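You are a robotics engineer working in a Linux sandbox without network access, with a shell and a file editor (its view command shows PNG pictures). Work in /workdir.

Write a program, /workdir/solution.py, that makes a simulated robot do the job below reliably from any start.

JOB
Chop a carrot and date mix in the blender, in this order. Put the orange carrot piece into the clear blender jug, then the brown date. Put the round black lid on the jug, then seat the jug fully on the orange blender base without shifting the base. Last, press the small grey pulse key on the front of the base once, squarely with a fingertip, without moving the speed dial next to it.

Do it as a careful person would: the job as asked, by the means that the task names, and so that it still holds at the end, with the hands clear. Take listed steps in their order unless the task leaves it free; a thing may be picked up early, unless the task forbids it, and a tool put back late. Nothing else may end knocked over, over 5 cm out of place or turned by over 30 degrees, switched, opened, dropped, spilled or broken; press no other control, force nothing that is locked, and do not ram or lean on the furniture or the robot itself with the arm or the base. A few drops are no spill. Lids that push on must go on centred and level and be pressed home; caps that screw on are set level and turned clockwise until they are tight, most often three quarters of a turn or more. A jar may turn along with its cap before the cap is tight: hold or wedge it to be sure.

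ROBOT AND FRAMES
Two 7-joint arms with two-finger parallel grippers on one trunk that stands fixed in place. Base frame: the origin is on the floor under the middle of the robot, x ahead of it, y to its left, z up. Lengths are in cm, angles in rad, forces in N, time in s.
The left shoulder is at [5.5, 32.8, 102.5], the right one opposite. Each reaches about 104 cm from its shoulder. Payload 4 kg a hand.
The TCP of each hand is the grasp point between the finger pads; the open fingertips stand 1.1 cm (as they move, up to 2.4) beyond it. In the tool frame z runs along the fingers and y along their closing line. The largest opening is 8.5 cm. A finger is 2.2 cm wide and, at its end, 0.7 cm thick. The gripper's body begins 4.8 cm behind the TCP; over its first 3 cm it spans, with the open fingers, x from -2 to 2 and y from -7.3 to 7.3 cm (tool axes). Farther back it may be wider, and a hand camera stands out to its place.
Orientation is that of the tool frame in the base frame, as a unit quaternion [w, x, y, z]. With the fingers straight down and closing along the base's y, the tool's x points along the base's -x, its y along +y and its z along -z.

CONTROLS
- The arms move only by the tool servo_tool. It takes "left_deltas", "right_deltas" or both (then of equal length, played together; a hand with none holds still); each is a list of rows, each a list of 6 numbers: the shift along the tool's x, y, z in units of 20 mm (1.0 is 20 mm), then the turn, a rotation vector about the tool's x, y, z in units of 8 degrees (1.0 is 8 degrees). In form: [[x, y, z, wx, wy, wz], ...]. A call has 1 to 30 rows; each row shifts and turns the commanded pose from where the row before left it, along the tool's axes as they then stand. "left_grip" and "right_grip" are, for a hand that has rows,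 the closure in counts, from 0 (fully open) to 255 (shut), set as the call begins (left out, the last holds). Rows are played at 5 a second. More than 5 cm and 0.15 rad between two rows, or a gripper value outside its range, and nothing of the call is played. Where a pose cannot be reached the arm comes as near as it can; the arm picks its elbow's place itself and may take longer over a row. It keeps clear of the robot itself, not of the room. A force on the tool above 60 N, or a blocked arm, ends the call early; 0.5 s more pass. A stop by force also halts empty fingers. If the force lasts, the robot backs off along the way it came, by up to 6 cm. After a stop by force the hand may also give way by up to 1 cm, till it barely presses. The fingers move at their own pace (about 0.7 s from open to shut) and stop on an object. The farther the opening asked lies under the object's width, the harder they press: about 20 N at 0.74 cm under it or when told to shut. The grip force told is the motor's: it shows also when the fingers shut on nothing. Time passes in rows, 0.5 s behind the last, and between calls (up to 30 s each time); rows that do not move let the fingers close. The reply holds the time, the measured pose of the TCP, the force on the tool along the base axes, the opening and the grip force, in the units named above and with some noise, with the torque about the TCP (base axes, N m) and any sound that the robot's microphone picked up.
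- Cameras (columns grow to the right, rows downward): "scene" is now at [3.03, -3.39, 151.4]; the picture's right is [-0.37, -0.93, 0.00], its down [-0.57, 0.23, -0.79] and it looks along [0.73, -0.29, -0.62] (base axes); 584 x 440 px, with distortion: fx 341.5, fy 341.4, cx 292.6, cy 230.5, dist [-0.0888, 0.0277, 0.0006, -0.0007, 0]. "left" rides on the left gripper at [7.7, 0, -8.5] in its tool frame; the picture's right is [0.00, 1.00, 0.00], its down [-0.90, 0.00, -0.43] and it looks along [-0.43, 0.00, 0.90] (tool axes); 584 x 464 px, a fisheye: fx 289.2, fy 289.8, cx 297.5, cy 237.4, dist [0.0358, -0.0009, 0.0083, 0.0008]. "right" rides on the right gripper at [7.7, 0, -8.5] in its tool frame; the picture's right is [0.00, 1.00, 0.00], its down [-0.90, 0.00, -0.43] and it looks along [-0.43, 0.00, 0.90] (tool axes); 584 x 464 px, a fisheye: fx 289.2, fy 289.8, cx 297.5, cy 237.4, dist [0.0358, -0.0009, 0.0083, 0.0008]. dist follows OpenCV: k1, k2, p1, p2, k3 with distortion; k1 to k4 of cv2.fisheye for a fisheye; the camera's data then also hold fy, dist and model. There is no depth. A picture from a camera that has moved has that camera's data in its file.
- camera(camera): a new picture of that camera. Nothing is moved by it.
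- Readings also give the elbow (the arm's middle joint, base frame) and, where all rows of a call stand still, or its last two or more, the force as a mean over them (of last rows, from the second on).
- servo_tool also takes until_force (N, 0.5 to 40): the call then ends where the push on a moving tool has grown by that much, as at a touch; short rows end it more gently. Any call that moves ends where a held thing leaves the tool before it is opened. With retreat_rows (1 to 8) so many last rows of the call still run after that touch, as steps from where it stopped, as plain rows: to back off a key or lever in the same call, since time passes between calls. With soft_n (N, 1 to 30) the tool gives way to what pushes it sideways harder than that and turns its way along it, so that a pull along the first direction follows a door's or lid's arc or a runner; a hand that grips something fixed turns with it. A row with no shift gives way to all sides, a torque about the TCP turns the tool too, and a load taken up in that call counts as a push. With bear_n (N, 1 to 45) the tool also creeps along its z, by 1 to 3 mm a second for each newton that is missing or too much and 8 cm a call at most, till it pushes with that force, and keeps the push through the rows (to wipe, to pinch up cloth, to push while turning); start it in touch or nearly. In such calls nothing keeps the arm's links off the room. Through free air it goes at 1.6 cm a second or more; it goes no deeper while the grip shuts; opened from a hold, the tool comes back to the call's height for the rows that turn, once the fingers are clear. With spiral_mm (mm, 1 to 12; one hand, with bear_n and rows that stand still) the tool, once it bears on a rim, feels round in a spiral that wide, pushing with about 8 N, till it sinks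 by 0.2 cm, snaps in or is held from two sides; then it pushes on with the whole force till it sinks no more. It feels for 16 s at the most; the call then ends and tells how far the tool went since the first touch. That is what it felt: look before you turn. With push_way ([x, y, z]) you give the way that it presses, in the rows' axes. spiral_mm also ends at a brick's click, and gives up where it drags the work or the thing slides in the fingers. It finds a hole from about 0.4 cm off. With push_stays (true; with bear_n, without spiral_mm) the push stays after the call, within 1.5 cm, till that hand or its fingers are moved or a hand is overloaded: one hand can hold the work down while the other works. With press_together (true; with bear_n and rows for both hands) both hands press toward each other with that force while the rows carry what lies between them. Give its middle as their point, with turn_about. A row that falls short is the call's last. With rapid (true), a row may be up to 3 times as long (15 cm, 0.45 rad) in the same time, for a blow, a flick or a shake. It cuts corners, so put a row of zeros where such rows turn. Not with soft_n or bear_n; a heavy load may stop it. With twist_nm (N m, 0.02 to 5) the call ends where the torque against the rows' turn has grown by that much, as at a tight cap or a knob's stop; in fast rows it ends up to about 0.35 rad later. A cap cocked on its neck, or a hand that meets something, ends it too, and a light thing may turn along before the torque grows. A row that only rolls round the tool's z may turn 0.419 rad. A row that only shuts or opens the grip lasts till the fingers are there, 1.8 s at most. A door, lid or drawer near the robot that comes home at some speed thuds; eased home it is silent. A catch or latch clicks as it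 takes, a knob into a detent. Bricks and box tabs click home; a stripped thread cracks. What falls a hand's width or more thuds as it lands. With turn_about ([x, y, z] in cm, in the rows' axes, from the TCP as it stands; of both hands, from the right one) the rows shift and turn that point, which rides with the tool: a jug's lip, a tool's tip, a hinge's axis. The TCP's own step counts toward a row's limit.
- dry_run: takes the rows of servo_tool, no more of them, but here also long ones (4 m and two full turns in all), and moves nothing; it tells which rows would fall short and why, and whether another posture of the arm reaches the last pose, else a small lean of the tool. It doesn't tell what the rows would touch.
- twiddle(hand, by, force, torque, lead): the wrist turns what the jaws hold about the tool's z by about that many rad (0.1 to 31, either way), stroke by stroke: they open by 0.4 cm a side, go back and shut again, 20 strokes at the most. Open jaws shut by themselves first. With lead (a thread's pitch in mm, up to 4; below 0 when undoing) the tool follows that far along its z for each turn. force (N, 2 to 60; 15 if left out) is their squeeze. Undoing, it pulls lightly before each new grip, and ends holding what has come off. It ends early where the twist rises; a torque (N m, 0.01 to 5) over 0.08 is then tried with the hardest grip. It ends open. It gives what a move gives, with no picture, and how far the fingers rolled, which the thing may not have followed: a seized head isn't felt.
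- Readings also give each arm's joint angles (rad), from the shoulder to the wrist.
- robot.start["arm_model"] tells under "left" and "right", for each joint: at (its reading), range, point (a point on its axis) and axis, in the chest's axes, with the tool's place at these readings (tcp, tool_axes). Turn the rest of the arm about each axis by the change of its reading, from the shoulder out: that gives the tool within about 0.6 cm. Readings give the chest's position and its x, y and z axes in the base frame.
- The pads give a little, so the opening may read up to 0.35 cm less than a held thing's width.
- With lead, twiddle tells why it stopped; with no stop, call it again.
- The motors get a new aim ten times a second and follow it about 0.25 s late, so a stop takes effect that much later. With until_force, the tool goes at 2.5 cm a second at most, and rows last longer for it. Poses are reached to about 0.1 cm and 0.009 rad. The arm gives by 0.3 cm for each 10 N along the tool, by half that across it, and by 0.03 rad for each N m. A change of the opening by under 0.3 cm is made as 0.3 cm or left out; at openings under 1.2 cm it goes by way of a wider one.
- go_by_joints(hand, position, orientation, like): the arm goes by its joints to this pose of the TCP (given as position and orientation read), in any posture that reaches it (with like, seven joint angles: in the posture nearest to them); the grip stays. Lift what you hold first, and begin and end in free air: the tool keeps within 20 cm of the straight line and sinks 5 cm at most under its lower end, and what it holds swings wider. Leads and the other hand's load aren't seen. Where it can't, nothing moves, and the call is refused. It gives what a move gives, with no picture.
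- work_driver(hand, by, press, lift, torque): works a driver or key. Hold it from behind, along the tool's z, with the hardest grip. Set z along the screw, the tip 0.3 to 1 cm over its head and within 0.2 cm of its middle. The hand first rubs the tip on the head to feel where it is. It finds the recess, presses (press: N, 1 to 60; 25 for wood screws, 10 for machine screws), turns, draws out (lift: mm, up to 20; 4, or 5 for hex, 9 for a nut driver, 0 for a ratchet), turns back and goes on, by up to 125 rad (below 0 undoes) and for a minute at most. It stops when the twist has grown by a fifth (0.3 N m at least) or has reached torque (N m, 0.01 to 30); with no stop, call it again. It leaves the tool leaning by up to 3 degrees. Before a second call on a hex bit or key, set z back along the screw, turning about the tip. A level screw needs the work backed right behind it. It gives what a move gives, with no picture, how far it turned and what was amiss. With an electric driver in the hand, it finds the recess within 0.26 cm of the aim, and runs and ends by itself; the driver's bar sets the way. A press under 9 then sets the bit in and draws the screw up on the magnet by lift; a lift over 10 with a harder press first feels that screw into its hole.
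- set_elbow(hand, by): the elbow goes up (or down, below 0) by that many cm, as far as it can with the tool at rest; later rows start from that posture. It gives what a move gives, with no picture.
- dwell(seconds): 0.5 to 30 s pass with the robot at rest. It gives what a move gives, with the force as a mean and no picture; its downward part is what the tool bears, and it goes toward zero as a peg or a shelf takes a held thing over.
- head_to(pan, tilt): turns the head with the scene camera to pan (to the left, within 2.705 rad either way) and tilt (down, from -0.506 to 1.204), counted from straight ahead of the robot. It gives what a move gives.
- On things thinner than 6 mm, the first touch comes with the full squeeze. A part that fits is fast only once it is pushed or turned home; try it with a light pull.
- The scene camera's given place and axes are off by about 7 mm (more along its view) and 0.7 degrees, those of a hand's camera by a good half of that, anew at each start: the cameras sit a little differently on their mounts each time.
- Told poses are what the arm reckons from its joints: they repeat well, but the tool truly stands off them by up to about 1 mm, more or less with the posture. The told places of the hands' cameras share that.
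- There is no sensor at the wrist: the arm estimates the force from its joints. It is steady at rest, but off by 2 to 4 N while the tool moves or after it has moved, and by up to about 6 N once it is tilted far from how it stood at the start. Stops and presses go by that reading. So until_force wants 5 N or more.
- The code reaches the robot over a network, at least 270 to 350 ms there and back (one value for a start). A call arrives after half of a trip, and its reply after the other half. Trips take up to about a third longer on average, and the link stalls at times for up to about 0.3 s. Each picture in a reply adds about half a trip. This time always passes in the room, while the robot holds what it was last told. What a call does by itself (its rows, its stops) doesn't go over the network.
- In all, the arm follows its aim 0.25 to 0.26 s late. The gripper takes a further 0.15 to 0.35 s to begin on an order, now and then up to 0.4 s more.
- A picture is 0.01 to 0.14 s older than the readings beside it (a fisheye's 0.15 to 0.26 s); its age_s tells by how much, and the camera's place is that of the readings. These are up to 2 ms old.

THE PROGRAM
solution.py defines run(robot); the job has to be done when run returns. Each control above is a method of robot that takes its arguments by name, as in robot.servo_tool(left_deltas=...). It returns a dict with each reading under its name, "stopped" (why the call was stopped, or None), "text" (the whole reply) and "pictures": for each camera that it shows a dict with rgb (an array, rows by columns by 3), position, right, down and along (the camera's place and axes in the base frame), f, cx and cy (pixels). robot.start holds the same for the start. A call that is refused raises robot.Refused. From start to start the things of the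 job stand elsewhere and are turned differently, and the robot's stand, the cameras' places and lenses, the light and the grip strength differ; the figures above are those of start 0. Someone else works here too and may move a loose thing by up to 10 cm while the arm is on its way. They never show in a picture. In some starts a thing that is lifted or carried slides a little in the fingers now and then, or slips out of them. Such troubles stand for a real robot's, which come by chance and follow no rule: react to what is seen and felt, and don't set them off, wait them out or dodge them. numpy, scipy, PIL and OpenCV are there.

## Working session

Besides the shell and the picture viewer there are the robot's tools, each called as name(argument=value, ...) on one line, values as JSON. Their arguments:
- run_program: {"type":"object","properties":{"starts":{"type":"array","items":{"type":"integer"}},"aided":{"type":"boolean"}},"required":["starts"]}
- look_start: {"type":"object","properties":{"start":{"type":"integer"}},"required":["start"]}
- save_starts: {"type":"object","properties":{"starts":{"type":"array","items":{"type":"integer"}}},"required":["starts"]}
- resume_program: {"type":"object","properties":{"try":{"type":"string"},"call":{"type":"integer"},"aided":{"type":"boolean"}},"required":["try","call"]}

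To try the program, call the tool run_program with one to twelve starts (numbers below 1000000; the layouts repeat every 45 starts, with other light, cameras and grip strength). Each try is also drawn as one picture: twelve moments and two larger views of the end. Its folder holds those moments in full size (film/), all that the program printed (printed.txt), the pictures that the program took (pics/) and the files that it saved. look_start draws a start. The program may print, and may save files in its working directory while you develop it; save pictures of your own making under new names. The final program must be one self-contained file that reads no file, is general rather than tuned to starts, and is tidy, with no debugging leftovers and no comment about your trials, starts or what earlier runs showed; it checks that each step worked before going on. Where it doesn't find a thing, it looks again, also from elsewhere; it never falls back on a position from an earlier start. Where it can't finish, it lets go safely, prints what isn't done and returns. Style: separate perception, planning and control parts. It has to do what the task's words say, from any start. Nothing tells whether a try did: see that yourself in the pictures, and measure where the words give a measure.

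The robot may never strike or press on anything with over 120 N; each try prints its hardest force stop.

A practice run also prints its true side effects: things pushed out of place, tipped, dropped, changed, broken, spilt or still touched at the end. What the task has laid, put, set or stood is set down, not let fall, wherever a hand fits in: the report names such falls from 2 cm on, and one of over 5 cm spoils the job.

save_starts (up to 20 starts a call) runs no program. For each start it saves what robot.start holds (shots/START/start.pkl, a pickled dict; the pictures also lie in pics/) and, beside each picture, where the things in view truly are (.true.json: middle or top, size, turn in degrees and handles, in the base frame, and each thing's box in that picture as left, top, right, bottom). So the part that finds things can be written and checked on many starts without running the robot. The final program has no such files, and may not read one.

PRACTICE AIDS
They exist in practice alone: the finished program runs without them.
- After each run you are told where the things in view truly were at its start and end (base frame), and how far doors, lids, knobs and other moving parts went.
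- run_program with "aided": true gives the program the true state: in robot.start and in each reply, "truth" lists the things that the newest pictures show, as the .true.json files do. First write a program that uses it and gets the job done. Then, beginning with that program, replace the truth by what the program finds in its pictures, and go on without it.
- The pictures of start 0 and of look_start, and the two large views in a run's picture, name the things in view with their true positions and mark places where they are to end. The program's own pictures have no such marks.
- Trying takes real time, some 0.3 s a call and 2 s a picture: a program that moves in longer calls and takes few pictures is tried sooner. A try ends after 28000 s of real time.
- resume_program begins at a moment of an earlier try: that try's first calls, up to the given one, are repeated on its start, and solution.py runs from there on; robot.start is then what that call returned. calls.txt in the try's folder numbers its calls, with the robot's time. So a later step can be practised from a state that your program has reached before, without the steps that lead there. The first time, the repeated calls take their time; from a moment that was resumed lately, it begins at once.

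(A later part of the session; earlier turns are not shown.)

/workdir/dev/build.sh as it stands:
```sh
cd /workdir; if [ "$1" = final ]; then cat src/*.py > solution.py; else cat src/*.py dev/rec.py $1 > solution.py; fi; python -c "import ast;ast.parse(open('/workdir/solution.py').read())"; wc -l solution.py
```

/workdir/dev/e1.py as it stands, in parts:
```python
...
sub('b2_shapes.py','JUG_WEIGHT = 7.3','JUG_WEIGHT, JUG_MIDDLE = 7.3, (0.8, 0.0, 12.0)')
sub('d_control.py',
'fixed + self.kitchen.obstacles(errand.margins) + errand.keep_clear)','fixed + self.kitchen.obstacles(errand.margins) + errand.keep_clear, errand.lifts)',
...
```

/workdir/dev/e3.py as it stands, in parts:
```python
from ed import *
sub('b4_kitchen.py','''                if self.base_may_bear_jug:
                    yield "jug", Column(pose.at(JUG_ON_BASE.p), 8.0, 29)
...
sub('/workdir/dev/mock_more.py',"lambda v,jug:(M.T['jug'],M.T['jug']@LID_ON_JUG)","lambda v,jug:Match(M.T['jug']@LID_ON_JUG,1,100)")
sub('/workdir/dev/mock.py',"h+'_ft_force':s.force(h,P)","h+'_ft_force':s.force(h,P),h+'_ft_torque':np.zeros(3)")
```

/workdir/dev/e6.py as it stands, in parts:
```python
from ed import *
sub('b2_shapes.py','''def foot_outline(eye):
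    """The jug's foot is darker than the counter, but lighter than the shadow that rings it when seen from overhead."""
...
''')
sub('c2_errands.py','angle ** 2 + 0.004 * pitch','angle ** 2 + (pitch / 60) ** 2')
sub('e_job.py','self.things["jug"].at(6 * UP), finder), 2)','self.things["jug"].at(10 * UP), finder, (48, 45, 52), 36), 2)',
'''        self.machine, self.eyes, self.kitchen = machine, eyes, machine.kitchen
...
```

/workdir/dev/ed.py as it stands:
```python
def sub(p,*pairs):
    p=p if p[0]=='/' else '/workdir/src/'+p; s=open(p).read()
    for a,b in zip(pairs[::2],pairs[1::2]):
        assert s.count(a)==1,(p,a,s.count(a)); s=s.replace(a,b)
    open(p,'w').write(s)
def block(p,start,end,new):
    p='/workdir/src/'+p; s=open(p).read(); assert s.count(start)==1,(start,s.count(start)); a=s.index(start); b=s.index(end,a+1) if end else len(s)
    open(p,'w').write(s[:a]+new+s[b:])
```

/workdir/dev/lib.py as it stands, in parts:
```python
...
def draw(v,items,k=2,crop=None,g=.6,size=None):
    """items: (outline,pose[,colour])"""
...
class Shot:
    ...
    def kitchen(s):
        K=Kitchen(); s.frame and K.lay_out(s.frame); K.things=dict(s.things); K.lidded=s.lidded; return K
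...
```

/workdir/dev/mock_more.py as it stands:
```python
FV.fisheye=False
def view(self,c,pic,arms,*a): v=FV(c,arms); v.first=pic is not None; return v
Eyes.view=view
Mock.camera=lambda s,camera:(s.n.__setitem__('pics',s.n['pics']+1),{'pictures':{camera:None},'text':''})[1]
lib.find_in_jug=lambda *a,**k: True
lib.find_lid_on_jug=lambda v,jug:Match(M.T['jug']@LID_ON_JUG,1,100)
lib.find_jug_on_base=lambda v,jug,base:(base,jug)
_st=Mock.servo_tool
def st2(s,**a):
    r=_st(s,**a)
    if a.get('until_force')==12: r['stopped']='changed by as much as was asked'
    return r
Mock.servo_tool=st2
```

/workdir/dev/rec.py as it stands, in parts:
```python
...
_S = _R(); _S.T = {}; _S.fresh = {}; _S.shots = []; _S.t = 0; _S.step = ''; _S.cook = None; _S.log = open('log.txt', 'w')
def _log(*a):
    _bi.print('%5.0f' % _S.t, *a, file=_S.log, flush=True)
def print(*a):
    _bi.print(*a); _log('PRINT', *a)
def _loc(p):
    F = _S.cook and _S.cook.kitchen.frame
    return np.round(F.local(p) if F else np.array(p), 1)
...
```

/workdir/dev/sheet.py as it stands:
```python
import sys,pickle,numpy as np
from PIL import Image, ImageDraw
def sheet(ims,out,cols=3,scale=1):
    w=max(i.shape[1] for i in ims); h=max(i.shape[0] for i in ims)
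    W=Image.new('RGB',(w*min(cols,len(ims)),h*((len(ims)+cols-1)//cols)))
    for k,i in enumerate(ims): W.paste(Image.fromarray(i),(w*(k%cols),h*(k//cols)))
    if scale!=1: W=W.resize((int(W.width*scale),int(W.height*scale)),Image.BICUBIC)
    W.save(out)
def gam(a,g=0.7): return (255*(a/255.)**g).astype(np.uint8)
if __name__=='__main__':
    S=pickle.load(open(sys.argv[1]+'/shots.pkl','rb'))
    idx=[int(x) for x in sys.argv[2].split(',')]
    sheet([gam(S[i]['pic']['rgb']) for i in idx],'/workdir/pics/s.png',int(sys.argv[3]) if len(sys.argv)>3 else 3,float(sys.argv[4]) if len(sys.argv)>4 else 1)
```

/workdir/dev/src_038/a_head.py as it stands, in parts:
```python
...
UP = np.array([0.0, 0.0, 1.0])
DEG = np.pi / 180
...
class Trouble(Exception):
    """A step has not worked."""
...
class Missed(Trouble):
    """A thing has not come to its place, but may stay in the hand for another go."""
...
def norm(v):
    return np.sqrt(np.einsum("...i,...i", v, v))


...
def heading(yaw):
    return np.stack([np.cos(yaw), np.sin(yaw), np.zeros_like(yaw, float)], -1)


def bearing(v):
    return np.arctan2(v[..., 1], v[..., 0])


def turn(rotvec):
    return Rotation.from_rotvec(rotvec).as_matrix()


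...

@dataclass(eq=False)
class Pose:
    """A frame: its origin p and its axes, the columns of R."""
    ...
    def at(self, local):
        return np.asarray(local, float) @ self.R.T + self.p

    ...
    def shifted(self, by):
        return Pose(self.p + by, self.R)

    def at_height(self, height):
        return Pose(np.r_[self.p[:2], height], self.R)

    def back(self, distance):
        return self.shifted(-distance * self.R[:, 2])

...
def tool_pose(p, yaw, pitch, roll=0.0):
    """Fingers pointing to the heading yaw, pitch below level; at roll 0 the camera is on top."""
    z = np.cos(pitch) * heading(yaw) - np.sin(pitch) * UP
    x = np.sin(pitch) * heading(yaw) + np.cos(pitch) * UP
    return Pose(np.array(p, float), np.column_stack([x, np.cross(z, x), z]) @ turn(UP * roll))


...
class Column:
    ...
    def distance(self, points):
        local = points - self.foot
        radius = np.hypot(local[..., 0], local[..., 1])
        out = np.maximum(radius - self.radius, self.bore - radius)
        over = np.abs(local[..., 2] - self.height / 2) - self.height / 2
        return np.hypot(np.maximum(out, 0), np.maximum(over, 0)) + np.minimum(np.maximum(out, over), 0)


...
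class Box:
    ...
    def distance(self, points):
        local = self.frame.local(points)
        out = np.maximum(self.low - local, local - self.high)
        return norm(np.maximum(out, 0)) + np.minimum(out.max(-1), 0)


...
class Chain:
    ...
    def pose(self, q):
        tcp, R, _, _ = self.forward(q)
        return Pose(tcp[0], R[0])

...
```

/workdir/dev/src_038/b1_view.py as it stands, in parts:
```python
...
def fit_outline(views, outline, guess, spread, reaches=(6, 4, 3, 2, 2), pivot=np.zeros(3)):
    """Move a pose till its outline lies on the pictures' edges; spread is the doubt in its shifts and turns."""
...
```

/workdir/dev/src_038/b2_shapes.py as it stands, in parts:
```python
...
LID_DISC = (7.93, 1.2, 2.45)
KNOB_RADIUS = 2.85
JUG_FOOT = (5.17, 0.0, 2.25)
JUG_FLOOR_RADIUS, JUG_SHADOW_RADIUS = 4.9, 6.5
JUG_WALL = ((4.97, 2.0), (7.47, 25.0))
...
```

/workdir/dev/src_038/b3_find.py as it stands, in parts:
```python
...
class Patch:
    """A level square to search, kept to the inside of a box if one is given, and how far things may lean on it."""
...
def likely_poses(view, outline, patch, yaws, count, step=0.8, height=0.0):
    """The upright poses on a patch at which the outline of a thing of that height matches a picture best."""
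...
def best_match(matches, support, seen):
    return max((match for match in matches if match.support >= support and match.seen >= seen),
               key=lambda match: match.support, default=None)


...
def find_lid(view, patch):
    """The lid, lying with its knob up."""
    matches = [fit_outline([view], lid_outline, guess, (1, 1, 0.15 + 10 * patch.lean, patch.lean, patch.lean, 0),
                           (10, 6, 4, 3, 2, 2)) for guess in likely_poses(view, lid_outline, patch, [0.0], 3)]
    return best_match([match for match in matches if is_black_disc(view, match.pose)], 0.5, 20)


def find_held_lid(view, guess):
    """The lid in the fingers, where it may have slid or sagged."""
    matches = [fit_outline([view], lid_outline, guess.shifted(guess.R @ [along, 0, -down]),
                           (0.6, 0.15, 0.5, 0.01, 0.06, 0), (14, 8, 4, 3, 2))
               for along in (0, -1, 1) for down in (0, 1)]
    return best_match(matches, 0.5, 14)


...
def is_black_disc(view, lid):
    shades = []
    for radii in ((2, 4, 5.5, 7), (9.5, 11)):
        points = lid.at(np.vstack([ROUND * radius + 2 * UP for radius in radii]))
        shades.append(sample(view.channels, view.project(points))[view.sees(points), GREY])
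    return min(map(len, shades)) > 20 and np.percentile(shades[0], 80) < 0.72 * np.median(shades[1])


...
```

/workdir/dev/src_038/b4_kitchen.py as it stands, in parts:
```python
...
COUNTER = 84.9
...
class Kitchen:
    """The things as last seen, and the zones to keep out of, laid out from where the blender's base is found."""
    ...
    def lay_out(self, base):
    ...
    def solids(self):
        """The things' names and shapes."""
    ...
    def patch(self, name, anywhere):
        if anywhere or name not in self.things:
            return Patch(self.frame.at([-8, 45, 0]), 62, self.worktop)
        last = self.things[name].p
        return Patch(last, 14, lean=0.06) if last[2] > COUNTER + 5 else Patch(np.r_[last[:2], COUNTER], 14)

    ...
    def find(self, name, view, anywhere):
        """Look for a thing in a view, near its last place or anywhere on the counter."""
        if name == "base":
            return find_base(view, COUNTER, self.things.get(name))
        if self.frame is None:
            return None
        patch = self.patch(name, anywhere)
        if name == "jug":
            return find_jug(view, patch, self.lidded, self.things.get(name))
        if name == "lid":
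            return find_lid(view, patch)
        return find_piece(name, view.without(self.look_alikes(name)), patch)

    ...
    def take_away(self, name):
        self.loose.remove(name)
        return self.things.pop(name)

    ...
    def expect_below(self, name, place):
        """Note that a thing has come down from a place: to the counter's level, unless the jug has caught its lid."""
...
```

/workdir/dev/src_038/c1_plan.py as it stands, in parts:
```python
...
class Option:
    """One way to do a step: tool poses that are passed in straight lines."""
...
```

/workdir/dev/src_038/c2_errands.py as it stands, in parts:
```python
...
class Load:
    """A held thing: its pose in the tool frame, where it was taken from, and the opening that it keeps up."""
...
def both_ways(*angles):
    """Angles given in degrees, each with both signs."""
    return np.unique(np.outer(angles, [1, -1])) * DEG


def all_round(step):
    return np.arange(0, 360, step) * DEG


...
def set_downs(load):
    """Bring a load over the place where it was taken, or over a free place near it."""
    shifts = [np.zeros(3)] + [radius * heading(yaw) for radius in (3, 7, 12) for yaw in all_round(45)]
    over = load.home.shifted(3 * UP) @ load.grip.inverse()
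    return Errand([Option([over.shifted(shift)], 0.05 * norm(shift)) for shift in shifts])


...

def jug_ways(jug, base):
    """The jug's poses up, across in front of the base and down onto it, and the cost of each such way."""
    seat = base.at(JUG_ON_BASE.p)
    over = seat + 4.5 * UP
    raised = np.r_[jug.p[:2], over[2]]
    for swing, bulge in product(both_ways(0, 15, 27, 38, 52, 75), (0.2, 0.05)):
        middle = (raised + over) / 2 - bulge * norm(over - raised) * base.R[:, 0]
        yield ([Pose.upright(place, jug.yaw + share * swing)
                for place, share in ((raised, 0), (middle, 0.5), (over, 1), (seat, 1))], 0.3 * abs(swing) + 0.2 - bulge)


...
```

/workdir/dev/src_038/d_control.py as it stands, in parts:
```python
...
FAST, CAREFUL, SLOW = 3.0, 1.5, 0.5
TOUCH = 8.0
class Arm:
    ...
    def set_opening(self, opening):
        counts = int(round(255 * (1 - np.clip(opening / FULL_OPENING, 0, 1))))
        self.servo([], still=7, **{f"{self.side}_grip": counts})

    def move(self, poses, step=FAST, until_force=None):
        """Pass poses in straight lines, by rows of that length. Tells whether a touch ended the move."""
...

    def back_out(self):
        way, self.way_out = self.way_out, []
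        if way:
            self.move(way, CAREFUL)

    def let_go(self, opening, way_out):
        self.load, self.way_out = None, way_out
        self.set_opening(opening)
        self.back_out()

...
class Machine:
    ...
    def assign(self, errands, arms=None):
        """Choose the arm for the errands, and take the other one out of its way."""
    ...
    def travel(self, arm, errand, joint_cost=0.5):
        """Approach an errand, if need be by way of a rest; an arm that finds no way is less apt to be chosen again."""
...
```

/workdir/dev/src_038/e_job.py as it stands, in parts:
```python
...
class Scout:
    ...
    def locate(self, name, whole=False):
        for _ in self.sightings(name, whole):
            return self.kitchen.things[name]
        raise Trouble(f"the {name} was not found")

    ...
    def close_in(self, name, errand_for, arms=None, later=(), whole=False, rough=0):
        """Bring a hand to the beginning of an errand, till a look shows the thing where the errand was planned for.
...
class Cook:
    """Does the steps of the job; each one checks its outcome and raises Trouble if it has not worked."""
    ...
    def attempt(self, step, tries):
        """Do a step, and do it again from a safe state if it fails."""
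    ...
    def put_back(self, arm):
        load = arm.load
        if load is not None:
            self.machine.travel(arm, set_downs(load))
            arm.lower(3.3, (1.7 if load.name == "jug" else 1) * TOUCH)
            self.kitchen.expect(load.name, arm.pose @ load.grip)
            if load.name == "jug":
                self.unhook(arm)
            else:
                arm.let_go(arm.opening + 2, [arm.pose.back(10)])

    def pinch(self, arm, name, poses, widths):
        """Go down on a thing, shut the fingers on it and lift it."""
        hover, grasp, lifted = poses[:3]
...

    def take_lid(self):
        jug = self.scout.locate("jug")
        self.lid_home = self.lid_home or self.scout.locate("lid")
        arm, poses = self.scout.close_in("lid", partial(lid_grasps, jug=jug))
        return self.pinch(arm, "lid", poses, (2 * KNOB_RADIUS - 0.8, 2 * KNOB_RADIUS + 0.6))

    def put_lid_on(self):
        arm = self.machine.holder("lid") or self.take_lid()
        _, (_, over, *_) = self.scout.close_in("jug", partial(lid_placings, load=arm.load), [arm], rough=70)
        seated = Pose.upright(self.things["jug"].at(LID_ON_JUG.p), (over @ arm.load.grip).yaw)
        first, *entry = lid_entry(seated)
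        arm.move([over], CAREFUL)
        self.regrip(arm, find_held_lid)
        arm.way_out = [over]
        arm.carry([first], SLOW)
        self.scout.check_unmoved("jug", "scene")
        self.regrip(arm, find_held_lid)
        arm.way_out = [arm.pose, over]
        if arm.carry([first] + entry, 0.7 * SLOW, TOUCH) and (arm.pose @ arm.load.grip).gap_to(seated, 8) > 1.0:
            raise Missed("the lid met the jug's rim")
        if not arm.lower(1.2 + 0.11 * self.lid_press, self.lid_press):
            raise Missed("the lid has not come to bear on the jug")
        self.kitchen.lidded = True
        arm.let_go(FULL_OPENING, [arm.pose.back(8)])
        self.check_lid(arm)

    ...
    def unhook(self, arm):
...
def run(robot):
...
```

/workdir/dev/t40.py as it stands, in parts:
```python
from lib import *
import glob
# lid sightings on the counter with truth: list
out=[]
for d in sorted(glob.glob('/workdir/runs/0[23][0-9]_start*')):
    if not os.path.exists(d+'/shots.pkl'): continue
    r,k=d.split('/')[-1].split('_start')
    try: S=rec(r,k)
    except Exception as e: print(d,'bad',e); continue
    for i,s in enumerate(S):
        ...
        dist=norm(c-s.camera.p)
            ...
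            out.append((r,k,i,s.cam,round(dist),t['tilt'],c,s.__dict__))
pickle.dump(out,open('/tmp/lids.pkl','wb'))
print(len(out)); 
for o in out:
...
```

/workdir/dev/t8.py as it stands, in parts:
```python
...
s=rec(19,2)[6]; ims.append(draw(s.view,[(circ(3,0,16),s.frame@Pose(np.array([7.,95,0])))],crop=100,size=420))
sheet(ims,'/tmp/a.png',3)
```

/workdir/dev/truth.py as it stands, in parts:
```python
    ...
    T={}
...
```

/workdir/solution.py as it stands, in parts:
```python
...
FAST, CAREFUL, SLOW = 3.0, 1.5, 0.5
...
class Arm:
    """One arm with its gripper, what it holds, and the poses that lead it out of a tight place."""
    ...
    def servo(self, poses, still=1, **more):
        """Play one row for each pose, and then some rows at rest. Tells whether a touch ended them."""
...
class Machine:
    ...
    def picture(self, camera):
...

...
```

```bash
cd /workdir && cat > dev/t41.py <<'E'
from lib import *
L=pickle.load(open('/tmp/lids.pkl','rb'))
up=[o for o in L if o[5]<20]; dn=[o for o in L if o[5]>20]
print(len(up),len(dn), sorted(o[4] for o in up))
pick=[up[i] for i in (0,5,11,17,23,29,35,41)]+[dn[i] for i in (0,1,2,3)]
ims=[]
for o in pick:
    s=Shot.__new__(Shot); s.__dict__.update(o[7]); v=s.view
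    P=Pose(o[6]-2.6*UP) if o[5]<20 else Pose(o[6]+2.6*UP,turn([np.pi,0,0]))
    im=draw(v,[(lid_outline,P)],crop=12,size=280,g=.45); cv2.putText(im,'%s %s %d'%(o[0],o[1],o[4]),(3,14),0,.45,(255,255,0)); ims.append(im[:280,:280])
cv2.imwrite('/tmp/a.png',np.vstack([np.hstack(ims[i:i+4]) for i in (0,4,8)])[...,::-1])
E
dev/py t41.py
```

```text
84 43 [20, 20, 20, 20, 20, 20, 20, 20, 20, 20, 20, 20, 20, 20, 20, 20, 20, 21, 21, 21, 21, 21, 21, 21, 21, 21, 21, 21, 21, 21, 21, 21, 21, 21, 21, 21, 21, 21, 21, 21, 21, 21, 21, 21, 21, 21, 21, 21, 21, 21, 21, 21, 21, 21, 21, 21, 21, 21, 21, 21, 21, 21, 21, 21, 21, 21, 21, 22, 22, 22, 22, 22, 22, 22, 22, 22, 22, 22, 22, 22, 22, 23, 23, 24]
```

View /tmp/a.png

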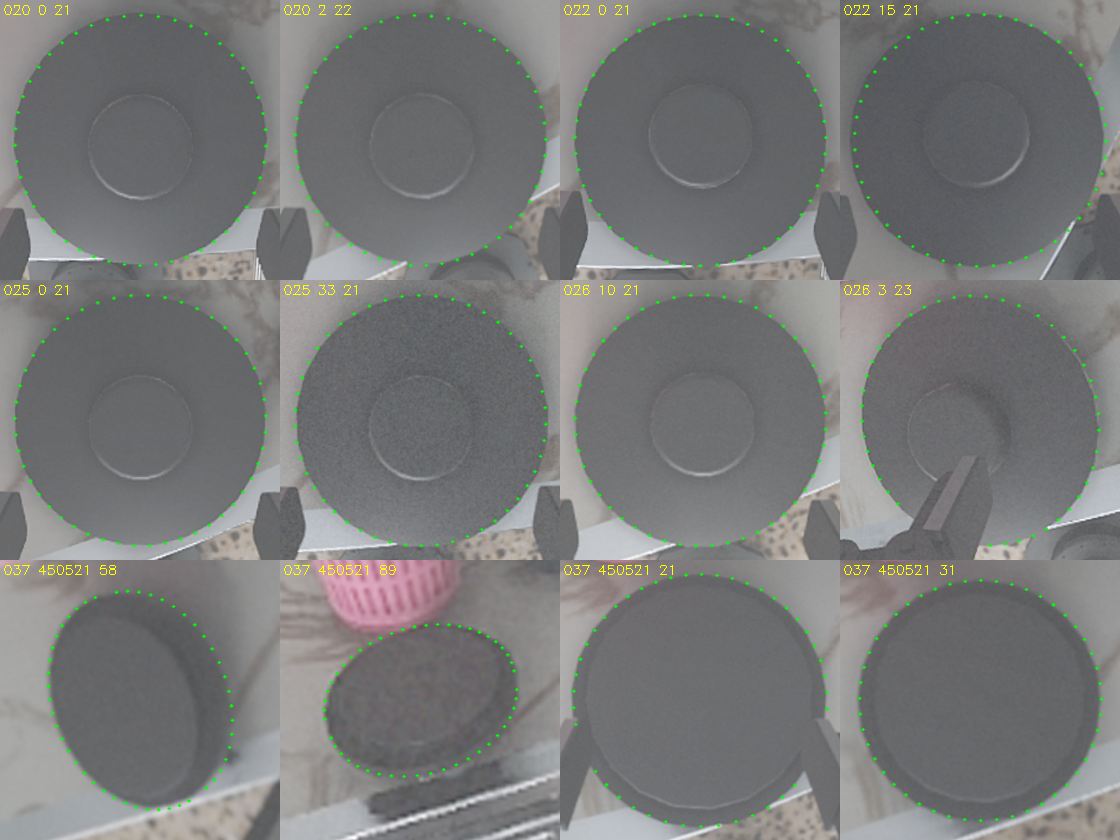

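```bash
cd /workdir
cat > dev/t42.py <<'E'
from lib import *
L=pickle.load(open('/tmp/lids.pkl','rb'))
def fl(view,patch):
    ms=[fit_outline([view], lid_outline, guess, (1, 1, 0.15, 0,0, 0),(10, 6, 4, 3, 2, 2)) for guess in likely_poses(view, lid_outline, patch, [0.0], 3)]
    return best_match([m for m in ms if is_black_disc(view,m.pose)],0,20)
rows=[]
for o in L:
    s=Shot.__new__(Shot); s.__dict__.update(o[7]); v=s.view
    c=np.r_[o[6][:2]+[1.3,-.9],COUNTER]
    a=fl(v,Patch(c,14)); b=fl(v,Patch(c+1.55*UP,14))
    f=lambda m:(0,0,0) if m is None else (m.support,m.pose.p[2]-COUNTER,norm((m.pose.p-o[6])[:2]))
    rows.append((o[5]>20,o[4],*f(a),*f(b),int(o[0]),int(o[1]),o[2]))
R=np.array(rows); up=R[R[:,0]==0]; dn=R[R[:,0]==1]
print('knob up, worst'); print(up[np.argsort(up[:,2]-up[:,5])][:10,1:])
print('upturned'); print(dn[np.argsort(dn[:,1])][::3,1:])
E
dev/py t42.py
```

```text
knob up, worst
[[    21.        0.78      0.12      0.11      0.43      1.49      0.65     26.       31.       14.  ]
 [    20.        0.87      0.05      0.11      0.53      1.48      0.66     33.      137.       22.  ]
 [    21.        0.9       0.04      0.05      0.54      1.49      0.68     22.        0.       18.  ]
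 [    20.        0.85      0.03      0.08      0.48      1.48      0.49     21.        1.       40.  ]
 [    23.        0.83      0.05      0.1       0.45      1.49      0.45     26.        3.       17.  ]
 [    22.        0.83      0.1       0.15      0.45      1.52      0.38     20.        2.       19.  ]
 [    21.        0.85      0.02      0.07      0.47      1.59      0.59     37.   450059.       13.  ]
 [    20.        0.9       0.11      0.05      0.51      1.44      0.44     29.      531.       12.  ]
 [    21.        0.9       0.07      0.22      0.5       1.6       0.8      26.        5.       17.  ]
 [    22.        1.        0.15      0.04      0.6       1.57      0.68     29.      482.       19.  ]]
upturned
[[    21.        0.43      0.03      0.92      0.95      1.64      0.11     37.   450521.       16.  ]
 [    21.        0.41      0.09      0.71      0.96      1.65      0.14     37.   450521.       22.  ]
 [    21.        0.43      0.04      0.95      0.93      1.65      0.09     37.   450521.       25.  ]
 [    21.        0.43      0.18      0.69      0.94      1.69      0.09     37.   450521.       40.  ]
 [    21.        0.26     -0.01      1.07      0.93      1.69      0.12     37.   450521.       34.  ]
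 [    21.        0.44     -0.04      0.97      1.        1.66      0.1      37.   450521.       51.  ]
 [    21.        0.44      0.01      0.96      0.95      1.64      0.1      37.   450521.       53.  ]
 [    31.        0.31      0.02      0.7       1.        1.65      0.12     37.   450521.       35.  ]
 [    31.        0.29      0.01      0.67      0.96      1.67      0.09     37.   450521.       54.  ]
 [    58.        0.5       0.03      1.59      0.88      1.48      0.14     37.   450521.       14.  ]
 [    89.        0.76     -0.04      2.02      0.89      1.57      0.14     37.   450521.       18.  ]
 [    89.        0.71      0.        1.9       0.88      1.57      0.11     37.   450521.       42.  ]
 [    89.        0.79     -0.        2.07      0.81      1.57      0.08     37.   450521.       33.  ]
 [    89.        0.74     -0.04      2.        0.88      1.57      0.07     37.   450521.       47.  ]
 [    89.        0.71      0.01      1.82      0.91      1.57      0.08     37.   450521.       55.  ]]
```

```bash
cd /workdir && cat dev/ed.py && cat > dev/p12.py <<'E'
from ed import *
sub('b2_shapes', '''KNOB_RADIUS = 2.85
''', '''KNOB_RADIUS = 2.85
UPTURN_RISE = 1.55  # the disc lies so much higher when the lid stands on its knob
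''')
sub('b3_find', '''def find_held_lid(view, guess):''', '''def find_loose_lid(view, patch):
    """The lid either way up; standing on its knob, it is given as if it hovered with its knob up."""
    match = find_lid(view, patch)
    support = match.support if match else 0.5
    if support > 0.7 or patch.lean:
        return match
    upturned = find_lid(view, replace(patch, centre=patch.centre + UPTURN_RISE * UP))
    return upturned if upturned and upturned.support > support + 0.2 else match


def is_upturned(lid):
    return abs(lid.p[2] - COUNTER - UPTURN_RISE) < UPTURN_RISE / 2


def find_held_lid(view, guess):''')
sub('b4_kitchen', '''            return find_lid(view, patch)''', '''            return find_loose_lid(view, patch)''')
sub('c2_errands', '''def jug_ways(jug, base):''', '''def rim_way(held):
    """The open hand's way from the lid's raised rim: down to the counter, out from under the rim, and back."""
    ahead = heading(bearing(held.R[:, 2]))
    under, before = (held.at_height(COUNTER + 4.5).shifted(-back * ahead) for back in (2.0, 6.5))
    return [under, before, before.back(5)]


def rim_grasps(lid):
    """Reach under the upturned lid's rim and tip it into line with the fingers, such that it can be rolled over."""
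    options = []
    for yaw, roll in product(all_round(15), both_ways(90)):
        held, on_edge, over = (tool_pose(lid.p - 4.25 * heading(yaw), yaw, 28 * DEG, share * roll).at_height(height)
                               for share, height in ((1, COUNTER + 8.3), (0, COUNTER + 16), (-1, COUNTER + 7.8)))
        options.append(Option(rim_way(held)[::-1] + [held, on_edge, over] + rim_way(over)))
    return Errand(options, RIM_OPENING, {"lid": 0})


def rim_grip(over):
    """The pose in the tool frame of the lid that is pinched by its rim, and has its knob up at this tool pose."""
    up = np.array([0, np.sign(over.R[2, 1]), 0])
    return Pose(7.3 * UP - LID_DISC[2] / 2 * up, np.column_stack([UP, np.cross(up, UP), up]))


def jug_ways(jug, base):''',
'''@dataclass(eq=False)
class Errand:''', '''RIM_OPENING = 5.5


@dataclass(eq=False)
class Errand:''')
sub('e_job', '''                self.unhook(arm)
            else:
                arm.let_go(arm.opening + 2''', '''                self.unhook(arm)
            elif load.home.tilt > 10 * DEG:
                self.kitchen.expect_below("lid", self.things["lid"].p)
                arm.let_go(RIM_OPENING, rim_way(arm.pose), SLOW)
            else:
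                arm.let_go(arm.opening + 2''',
'''    def take_lid(self):''', '''    def turn_lid_over(self):
        """Take the lid that stands on its knob by its rim, roll it over and set it down again."""
        errand = rim_grasps(self.things["lid"])
        arm = self.machine.assign([errand])
        halt, before, under, held, on_edge, over, *_ = self.machine.travel(arm, errand)
        arm.way_out = [before, halt]
        if arm.move([before, under], SLOW, TOUCH):
            raise Trouble("a finger met something on the way to the lid")
        arm.way_out = rim_way(held)
        arm.move([held], SLOW)
        arm.set_opening(0)
        if abs(arm.opening - LID_DISC[2]) > 0.7:
            arm.set_opening(RIM_OPENING)
            raise Trouble("the fingers missed the lid's rim")
        self.kitchen.take_away("lid")
        grip = rim_grip(over)
        arm.load, arm.way_out = Load("lid", grip, held @ grip, arm.opening), []
        self.machine.travel(arm, set_downs(replace(arm.load, home=on_edge.shifted(-3 * UP) @ grip)))
        arm.load.home = over @ grip
        self.put_back(arm)

    def take_lid(self):''',
'''        return self.pinch(arm, "lid", poses''', '''        if is_upturned(self.things["lid"]):
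            self.turn_lid_over()
            raise Missed("the lid had to be turned over first")
        return self.pinch(arm, "lid", poses''')
sub('d_control', '''    def back_out(self):
        way, self.way_out = self.way_out, []
        if way:
            self.move(way, CAREFUL)

    def let_go(self, opening, way_out):
        self.load, self.way_out = None, way_out
        self.set_opening(opening)
        self.back_out()''', '''    def back_out(self, step=CAREFUL):
        way, self.way_out = self.way_out, []
        if way:
            self.move(way, step)

    def let_go(self, opening, way_out, step=CAREFUL):
        self.load, self.way_out = None, way_out
        self.set_opening(opening)
        self.back_out(step)''')
E
dev/py p12.py; cat dev/mock.py; cat dev/mall.sh
```

```text
def sub(p,*pairs):
    p=p if p[0]=='/' else '/workdir/src/'+p; s=open(p).read()
    for a,b in zip(pairs[::2],pairs[1::2]):
        assert s.count(a)==1,(p,a,s.count(a)); s=s.replace(a,b)
    open(p,'w').write(s)
def block(p,start,end,new):
    p='/workdir/src/'+p; s=open(p).read(); assert s.count(start)==1,(start,s.count(start)); a=s.index(start); b=s.index(end,a+1) if end else len(s)
    open(p,'w').write(s[:a]+new+s[b:])
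"""Kinematic mock: python mock.py start [start...]; perfect perception. env MOVE=name: displace that thing."""
import sys,time
sys.path.insert(0,'/workdir/dev')
import lib
from lib import *
NAMES={'base':'blender drive','jug':'blender jar','lid':'blender lid','carrot':'carrot piece','date':'date'}
V=int(os.environ.get('V',0))
class Mock:
    class Refused(Exception): pass
    def __init__(s,k,rng):
        s.start=st(k%45); T=truth(k%45); o,th=roomframe(T); s.F=F=Pose.upright(o+UP*84.9,th)
        s.T={'base':F,'jug':F@Pose.upright([-19,21,0],-135*DEG),'carrot':F@Pose.upright([-21.3,67.6,0],80*DEG),'lid':Pose.upright(TP_(T,'blender lid').p),'date':TP_(T,'date')}
        for n in os.environ.get('MOVE','').split():
            for _ in range(1000):
                P=s.T[n].shifted(heading(rng.uniform(0,7))*rng.uniform(5,10)); l=F.local(P.p); r={'jug':7.5,'lid':8,'base':11}.get(n,2.5)
                K=Kitchen(); K.lay_out(F); K.things={m:v for m,v in s.T.items() if m!=n}
                if l[0]>-27+r*.6 and min(o.distance(P.p+6*UP*(n!='x')*.3) for o in K.zones[2:]+[x for _,x in K.solids()])>r: break
            s.T[n]=P if n=='lid' else P.turned(UP*rng.uniform(-.35,.35),P.p); print(' moved',n,l[:2],round((s.T[n].yaw-F.yaw)/DEG))
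        s.ch={h:Chain(s.start,h) for h in SIDES}; s.q={h:np.array(s.start[h+'_joint angles']) for h in SIDES}; s.w={h:8.5 for h in SIDES}
        s.K=Kitchen(); s.K.lay_out(F); s.gap=(99,''); s.n={'servo':0,'joints':0,'pics':0}; s.t=0; s.step=''; s.q0=dict(s.q); s.held=None
    def check(s,h,q):
        if np.abs(q-s.q0[h]).max()<.05: return
        c,r=s.ch[h].balls(q,hand_balls(s.w[h]))
        for i,z in enumerate(s.K.zones[2:]):
            g=(z.distance(c)-r).min()
            if g<s.gap[0]: s.gap=(round(float(g),1),h,i,s.step)
    def force(s,h,P):
        a=s.cook.machine.holder('jug')
        if not a or a.side!=h: return np.zeros(3)
        p=s.T['base'].local((P@a.load.grip).p); return -7.3*UP*(p[2]>(16.6 if norm(p[:2])<3 else 0))
    def reply(s,text=''):
        r={'stopped':None,'text':text}
        for h in SIDES:
            P=s.ch[h].pose(s.q[h]); r.update({h+'_position':P.p,h+'_orientation':np.roll(Rotation.from_matrix(P.R).as_quat(),1),h+'_joint angles':s.q[h],h+'_gripper_width':s.w[h],h+'_ft_force':s.force(h,P),h+'_ft_torque':np.zeros(3)})
        return r
    def servo_tool(s,**a):
        h='left' if 'left_deltas' in a else 'right'; P=s.ch[h].pose(s.q[h]); s.n['servo']+=1; assert len(a[h+'_deltas'])<=30
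        if h+'_grip' in a:
            s.w[h]=8.5*(1-a[h+'_grip']/255)
            if s.w[h]==0:
                for n,w in(('carrot',2.8),('date',1.8),('lid',5.7)):
                    if n in s.cook.kitchen.loose and norm(s.T[n].p+UP*(5 if n=='lid' else 2)-P.p)<2.8: s.w[h]=w
                if norm(s.T['jug'].at([10.6,0,17])-P.p)<2: s.w[h]=1.5
        for r in a[h+'_deltas']:
            r=np.array(r); assert norm(r[:3])*2<5 and norm(r[3:])*8*DEG<.15
            P=P@Pose(r[:3]*2,turn(r[3:]*8*DEG)); s.q[h]=s.ch[h].reach(s.q[h][None],P.p[None],P.R[None],5)[0][0]; s.check(h,s.q[h]); s.t+=.2
        s.t+=.9
        k=s.T['base'].local(P.at([0,0,2.45]))-KEY_FACE
        return s.reply('heard: click' if .25<k[0]<1 and norm(k[1:])<1 else '')
    def dwell(s,**a): return s.reply()
    def go_by_joints(s,hand,position,orientation,like):
        q=np.array(like); s.n['joints']+=1; s.t+=np.abs(q-s.q[hand]).max()/.35+1
        for t in np.linspace(0,1,20): s.check(hand,s.q[hand]+t*(q-s.q[hand]))
        s.q[hand]=q; return s.reply()
    def head_to(s,**a): return s.reply()
    def camera(s,camera): s.n['pics']+=1; return {'pictures':{camera:None}}
class FV:
    def __init__(s,c,arms):
        s.c=c; s.first=False
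        if c=='scene': s.eye=np.array([3,0,151.])
        else: P=[a for a in arms if a.side==c][0].pose; s.eye=P.at([7.7,0,-8.5]); s.ax=P.R@[-.43,0,.9]
def view(self,c,pic,arms): v=FV(c,arms); v.first=pic is not None; return v
Eyes.view=view
def find(self,name,v,anywhere):
    if v.first and os.environ.get('BLIND'): return None
    if name!='base' and self.frame is None: return None
    P=M.T[name]
    if v.c=='scene': return Match(P.shifted(RANDOM.normal(0,.6,3)*[1,1,0]),1,100)
    return Match(P,1,100) if unit(P.p+UP*{'jug':12,'base':10}.get(name,0)-v.eye)@v.ax>.55 else None
Kitchen.find=find
_e=Kitchen.expect
def expect(self,name,pose): _e(self,name,pose); M.T[name]=self.things[name]
Kitchen.expect=expect
lib.find_held_lid=lib.find_hooked_jug=lambda v,g,*a: Match(g,1,100)
exec(open('/workdir/dev/mock_more.py').read())
_fp=ArmPlanner.first_passable
def fp(self,plans):
    p,r=_fp(self,plans)
    if p is not None:
        M.worst[M.step]=max(M.worst.get(M.step,0),round(float(p.cost),1)); R=M.F.R.T@p.option.poses[0].R
        if V: print('  ',M.step,'LR'[int(self.chain.shoulder[1]<0)],'cost %.2f (%.2f)'%(p.cost,p.option.cost),'lead',p.lead and len(p.lead),'route',r and len(r),M.F.local(p.option.poses[0].p).round(),'yaw %d pitch %d'%(bearing(R[:,2])/DEG,-np.arcsin(R[2,2].clip(-1,1))/DEG),p.postures[0],'%.0fs'%(time.process_time()-t0))
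    elif V: print('   no plan',len(plans))
    return p,r
ArmPlanner.first_passable=fp
_a=Cook.attempt
def att(self,step,tries):
    M.cook=self; M.step=getattr(step,'__name__',None) or step.args[0]; _a(self,step,tries); M.arms+=self.machine.arms[0].side[0]
Cook.attempt=att
for k in map(int,sys.argv[1:]):
    M=Mock(k,np.random.default_rng(k)); M.worst={}; M.arms=''; t0=time.process_time(); print(k,round(M.F.yaw/DEG),end=' ')
    run(M); print('    ',M.arms,M.n,'t %d cpu %d'%(M.t,time.process_time()-t0),'gap',M.gap,list(M.worst.values()),flush=True)
cd /workdir/dev; (./py mock.py $(seq 0 2 44) > o0.txt 2>&1 & ./py mock.py $(seq 1 2 43) > o1.txt 2>&1; wait); cat o0.txt o1.txt | tr -d "'" | sed ':a;N;$!ba;s/\n     / /g; s/servo: [0-9]*, //g; s/, pics: [0-9]*//g'Traceback (most recent call last):
  File "/workdir/dev/p12.py", line 2, in <module>
    sub('b2_shapes', '''KNOB_RADIUS = 2.85
    ~~~^^^^^^^^^^^^^^^^^^^^^^^^^^^^^^^^^^^
    ''', '''KNOB_RADIUS = 2.85
    ^^^^^^^^^^^^^^^^^^^^^^^^^^
    UPTURN_RISE = 1.55  # the disc lies so much higher when the lid stands on its knob
    ^^^^^^^^^^^^^^^^^^^^^^^^^^^^^^^^^^^^^^^^^^^^^^^^^^^^^^^^^^^^^^^^^^^^^^^^^^^^^^^^^^
    ''')
    ^^^^
  File "/workdir/dev/ed.py", line 2, in sub
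    p=p if p[0]=='/' else '/workdir/src/'+p; s=open(p).read()
                                               ~~~~^^^
FileNotFoundError: [Errno 2] No such file or directory: '/workdir/src/b2_shapes'
```

```bash
cd /workdir && sed -i -E "s/^sub\('([a-z0-9_]+)',/sub('\1.py',/" dev/p12.py && dev/py p12.py && cat > dev/p13.py <<'E'
from ed import *
block('e_job.py','    def take_lid(self):','    def put_lid_on','''    def take_lid(self):
        jug = self.scout.locate("jug")
        self.lid_home = self.lid_home or self.scout.locate("lid")
        for _ in range(2):
            arm, poses = self.scout.close_in("lid", partial(lid_grasps, jug=jug))
            if not is_upturned(self.things["lid"]):
                return self.pinch(arm, "lid", poses, (2 * KNOB_RADIUS - 0.8, 2 * KNOB_RADIUS + 0.6))
            self.turn_lid_over()
        raise Trouble("the lid has not stayed with its knob up")

''')
sub('e_job.py','home=on_edge.shifted(-3 * UP) @ grip','home=on_edge @ grip')
sub('c2_errands.py','COUNTER + 16','COUNTER + 14')
sub('/workdir/dev/mock.py','''        s.ch={h:Chain''','''        if os.environ.get('UPTURN'):
            K=Kitchen(); K.lay_out(F); K.things={m:s.T[m] for m in ('jug','base')}
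            while True:
                l=np.array([rng.uniform(-23,0),rng.uniform(15,75),1.55]); p=F.at(l)
                if min(o.distance(p+UP) for o in K.zones[2:]+[x for _,x in K.solids()])>8: break
            s.T['lid']=Pose(p); print(' upturned',l[:2].round(),end=' ')
        s.ch={h:Chain''',
'''                if norm(s.T['jug'].at([10.6''','''                if is_upturned(s.T['lid']) and norm(s.T['lid'].p-P.p)<9: s.w[h]=2.4
                if norm(s.T['jug'].at([10.6''',
'''    run(M); print''','''    if os.environ.get('UPTURN'):
        c=Cook(M)
        try:
            c.attempt(c.scout.survey,1); c.kitchen.take_away('carrot'); c.kitchen.take_away('date'); c.attempt(c.put_lid_on,2); print('Done.')
        except Trouble: print('Not done')
    else: run(M)
    print''')
E
dev/py p13.py && cd dev && UPTURN=1 V=1 ./py mock.py 0 2; nproc
```

```text
 upturned [-10.  71.] 0 3    put_lid_on R cost 1.21 (0.54) lead None route 2 [-15.  71.  14.] yaw -2 pitch 59 [-2.14 -0.84 -2.71  0.93  0.04  1.03 -0.78] 2s
   put_lid_on R cost 0.58 (0.54) lead 1 route None [-15.  71.  14.] yaw -2 pitch 59 [-2.14 -0.84 -2.71  0.93  0.04  1.03 -0.78] 2s
   put_lid_on R cost 0.84 (0.00) lead None route 3 [-25.  68.   7.] yaw 12 pitch 28 [ 0.77  0.77 -0.48  2.   -1.08 -1.1   2.18] 5s
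   put_lid_on R cost 0.06 (0.00) lead 1 route None [-25.  68.   7.] yaw 12 pitch 28 [ 0.77  0.77 -0.48  2.   -1.08 -1.1   2.18] 6s
   put_lid_on R cost 0.15 (0.00) lead 1 route None [-15.  70.  17.] yaw 12 pitch 28 [ 0.49  0.75 -0.73  1.64 -1.23 -0.98  1.16] 6s
   put_lid_on R cost 0.59 (0.35) lead 3 route None [-19.  75.  11.] yaw 12 pitch 28 [ 0.57  0.95 -0.88  1.63 -1.1  -1.25 -0.5 ] 6s
   put_lid_on R cost 1.03 (0.64) lead 1 route None [-17.  75.  12.] yaw 17 pitch 59 [ 0.48  0.97 -1.05  1.08 -1.87 -1.21  2.03] 8s
   put_lid_on R cost 1.85 (0.27) lead None route 2 [-14.  50.  35.] yaw -32 pitch 59 [ 0.58  0.66 -0.24  0.57 -2.49 -1.72  2.03] 9s
   put_lid_on R cost 0.29 (0.27) lead 1 route None [-14.  50.  35.] yaw -32 pitch 59 [ 0.58  0.66 -0.24  0.57 -2.49 -1.72  2.03] 9s
Done.
     lr {'servo': 26, 'joints': 7, 'pics': 7} t 108 cpu 9 gap (4.9, 'right', 14, 'put_lid_on') [1.9]
 upturned [-17.  54.] 2 48    put_lid_on L cost 1.01 (0.42) lead 1 route None [-21.  54.  14.] yaw 12 pitch 59 [-1.99 -0.15 -1.96  2.14  0.47  0.72 -1.36] 3s
   put_lid_on L cost 0.29 (0.22) lead 1 route None [-7. 55. 33.] yaw -22 pitch 59 [-2.35 -0.1  -1.72  1.55 -0.21  1.07 -1.36] 4s
   put_lid_on R cost 0.18 (0.00) lead 1 route None [-31.  51.   7.] yaw 12 pitch 27 [ 1.15  0.75 -0.09  1.86 -0.34 -0.58  1.83] 5s
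   put_lid_on R cost 0.57 (0.35) lead 1 route None [-28.  54.  17.] yaw 12 pitch 27 [ 0.97  0.68 -0.43  1.62 -0.97 -0.43  1.05] 5s
   put_lid_on R cost 0.65 (0.35) lead 3 route None [-28.  54.  11.] yaw 12 pitch 27 [ 0.96  0.79 -0.45  1.67 -0.73 -0.54 -0.74] 5s
   put_lid_on L cost 0.37 (0.29) lead 1 route None [-25.  55.  13.] yaw 12 pitch 71 [-2.   -0.07 -1.92  2.12  0.26  0.84 -1.14] 6s
   put_lid_on L cost 0.25 (0.05) lead 1 route None [-21.  50.  35.] yaw -17 pitch 71 [-1.92  0.1  -1.96  1.45  0.25  1.46 -0.55] 6s
Done.
     ll {'servo': 29, 'joints': 0, 'pics': 7} t 93 cpu 6 gap (1.6, 'right', 5, 'put_lid_on') [1.0]
2
```

```bash
cd /workdir && (UPTURN=1 sh dev/mall.sh | sed ':a;N;$!ba;s/\nDone/ Done/g' | cut -c1-190)
cat > dev/x7.py <<'E'


# fault injection: the lid is let go on the jug's rim so that it tumbles; only the lid step is run
_n = {'drops': 0, 'flips': 0}; _rng = np.random.default_rng()
_mv = Arm.move
def _move(self, poses, step=FAST, until_force=None):
    l = self.load; K = self.machine.kitchen
    if l and l.name == 'lid' and not _n['flips'] and _n['drops'] < 4 and norm((poses[-1].p - K.things['jug'].p)[:2]) < 3:
        _n['drops'] += 1
        off = _rng.uniform(7.3, 8.6); way = heading(K.frame.yaw + _rng.uniform(78, 92) * DEG); print('INJECT lid drop, off %.1f' % off)
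        mid = (poses[-1] @ l.grip).p - K.things['jug'].p
        _mv(self, [poses[-1].shifted(off * way - mid * [1, 1, 0])], step)
        self.servo([], 5, **{self.side + '_grip': 0}); self.servo([], 7, **{self.side + '_grip': 255})
    r = _mv(self, poses, step, until_force)
    if _n.get('film'): self.machine.picture('scene'); _log('   LID', [(np.round(_loc(t['centre']), 1), t['tilt']) for t in [_S.fresh.get('blender lid')] if t])
    return r
Arm.move = _move
_tl = Cook.turn_lid_over
def _turn(self):
    _n['flips'] += 1; print('FLIP'); _n['film'] = 1
    try: _tl(self)
    finally: _n['film'] = 0
Cook.turn_lid_over = _turn
def _run(robot):
    c = Cook(robot)
    try:
        c.attempt(c.scout.survey, 1); c.attempt(c.put_lid_on, 7); print('Done.')
    except Trouble: print('Not done')
E
sh dev/build.sh dev/x7.py
```

```text
 upturned [-10.  71.] 0 3 Done. lr {joints: 7} t 108 cpu 9 gap (4.9, right, 14, put_lid_on) [1.9]
 upturned [-17.  54.] 2 48 Done. ll {joints: 0} t 93 cpu 6 gap (1.6, right, 5, put_lid_on) [1.0]
 upturned [-19.  52.] 4 7 Done. lr {joints: 0} t 97 cpu 7 gap (3.9, left, 12, put_lid_on) [0.9]
 upturned [-15.  37.] 6 47 Done. ll {joints: 2} t 98 cpu 5 gap (4.9, left, 14, put_lid_on) [0.8]
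 upturned [-15.  74.] 8 6 Done. lr {joints: 4} t 98 cpu 3 gap (4.3, right, 14, put_lid_on) [1.8]
 upturned [-13.  72.] 10 1 Done. lr {joints: 2} t 97 cpu 3 gap (3.9, right, 14, put_lid_on) [1.8]
 upturned [-17.  72.] 12 1 Done. lr {joints: 0} t 96 cpu 3 gap (4.2, right, 14, put_lid_on) [1.3]
 upturned [-14.  45.] 14 6 Done. lr {joints: 3} t 99 cpu 7 gap (6.8, right, 14, put_lid_on) [1.2]
 upturned [-21.  36.] 16 -6 Done. lr {joints: 3} t 103 cpu 6 gap (4.8, right, 14, put_lid_on) [0.8]
 upturned [-16.  59.] 18 2 Done. lr {joints: 2} t 103 cpu 8 gap (4.5, right, 14, put_lid_on) [0.9]
 upturned [-17.  43.] 20 6 Done. lr {joints: 2} t 100 cpu 5 gap (4.6, right, 7, put_lid_on) [0.7]
 upturned [-21.  54.] 22 0 Done. lr {joints: 2} t 100 cpu 5 gap (5.5, right, 14, put_lid_on) [0.7]
 upturned [-15.  39.] 24 2 Done. lr {joints: 2} t 100 cpu 6 gap (4.7, right, 14, put_lid_on) [0.7]
 upturned [-21.  58.] 26 -41 Done. lr {joints: 2} t 101 cpu 6 gap (6.6, right, 2, put_lid_on) [0.7]
 upturned [-22.  35.] 28 -4 Done. lr {joints: 4} t 105 cpu 9 gap (7.1, right, 7, put_lid_on) [1.2]
 upturned [-18.  41.] 30 1 Done. lr {joints: 3} t 103 cpu 5 gap (6.1, right, 14, put_lid_on) [0.9]
 upturned [-19.  49.] 32 47 Done. ll {joints: 2} t 99 cpu 4 gap (3.9, left, 14, put_lid_on) [1.7]
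 upturned [-23.  67.] 34 -5 Done. lr {joints: 2} t 100 cpu 5 gap (5.0, right, 2, put_lid_on) [1.2]
 upturned [-19.  39.] 36 49 Done. ll {joints: 2} t 100 cpu 4 gap (5.6, left, 14, put_lid_on) [1.0]
 upturned [-13.  44.] 38 -3 Done. lr {joints: 2} t 106 cpu 8 gap (4.2, right, 14, put_lid_on) [0.8]
 upturned [-18.  62.] 40 -3 Done. lr {joints: 2} t 101 cpu 6 gap (3.6, right, 14, put_lid_on) [0.7]
 upturned [-21.  74.] 42 -42 Done. lr {joints: 2} t 102 cpu 9 gap (3.8, right, 2, put_lid_on) [0.9]
 upturned [-14.  73.] 44 3 Done. lr {joints: 2} t 95 cpu 3 gap (5.1, right, 14, put_lid_on) [1.8]
 upturned [-11.  72.] 1 -5 Done. lr {joints: 2} t 95 cpu 4 gap (4.1, right, 14, put_lid_on) [1.8]
 upturned [-21.  41.] 3 -4 Done. lr {joints: 2} t 100 cpu 4 gap (4.3, right, 14, put_lid_on) [0.7]
 upturned [-22.  38.] 5 -1 Done. lr {joints: 3} t 107 cpu 8 gap (4.7, right, 2, put_lid_on) [1.1]
 upturned [-16.  67.] 7 2 Done. lr {joints: 5} t 107 cpu 7 gap (3.7, right, 14, put_lid_on) [1.4]
 upturned [-22.  41.] 9 1 Done. lr {joints: 2} t 103 cpu 5 gap (7.0, right, 13, put_lid_on) [0.8]
 upturned [-20.  45.] 11 -5 Done. lr {joints: 2} t 99 cpu 5 gap (6.0, right, 7, put_lid_on) [0.7]
 upturned [-21.  72.] 13 2 Done. lr {joints: 2} t 103 cpu 6 gap (4.5, right, 14, put_lid_on) [1.9]
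 upturned [-12.  74.] 15 40 Done. ll {joints: 0} t 100 cpu 4 gap (0.6, left, 2, put_lid_on) [1.9]
 upturned [-18.  38.] 17 -3 Done. lr {joints: 2} t 100 cpu 4 gap (6.1, right, 14, put_lid_on) [0.7]
 upturned [-13.  71.] 19 -2 Done. lr {joints: 2} t 99 cpu 4 gap (3.0, right, 14, put_lid_on) [1.9]
 upturned [-8. 74.] 21 0 Done. lr {joints: 4} t 105 cpu 9 gap (5.1, right, 14, put_lid_on) [1.8]
 upturned [-22.  42.] 23 -3 Done. lr {joints: 0} t 94 cpu 3 gap (4.0, right, 2, put_lid_on) [0.5]
 upturned [-18.  37.] 25 4 Done. lr {joints: 3} t 99 cpu 5 gap (4.7, right, 14, put_lid_on) [0.8]
 upturned [-16.  72.] 27 42 Done. ll {joints: 0} t 99 cpu 8 gap (2.8, left, 2, put_lid_on) [1.2]
 upturned [-22.  45.] 29 5 Done. lr {joints: 3} t 103 cpu 4 gap (4.1, right, 14, put_lid_on) [0.8]
 upturned [-9. 74.] 31 7 Done. lr {joints: 2} t 96 cpu 4 gap (2.2, right, 14, put_lid_on) [1.8]
 upturned [-13.  49.] 33 7 Trouble: the right arm does not get to its aim. Done. lr {joints: 0} t 102 cpu 7 gap (5.1, right, 14, put_lid_on) [1.3]
 upturned [-15.  43.] 35 52 Done. ll {joints: 2} t 109 cpu 11 gap (1.6, right, 7, put_lid_on) [2.0]
 upturned [-21.  57.] 37 0 Done. lr {joints: 2} t 102 cpu 5 gap (2.1, right, 7, put_lid_on) [0.8]
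 upturned [-11.  47.] 39 4 Trouble: the right arm does not get to its aim. Done. lr {joints: 2} t 115 cpu 7 gap (4.6, right, 14, put_lid_on) [2.0]
 upturned [-20.  65.] 41 -6 Done. lr {joints: 2} t 104 cpu 8 gap (5.9, right, 2, put_lid_on) [1.6]
 upturned [-23.  65.] 43 2 Done. lr {joints: 1} t 104 cpu 5 gap (9.8, right, 14, put_lid_on) [1.0]
2359 solution.py
```

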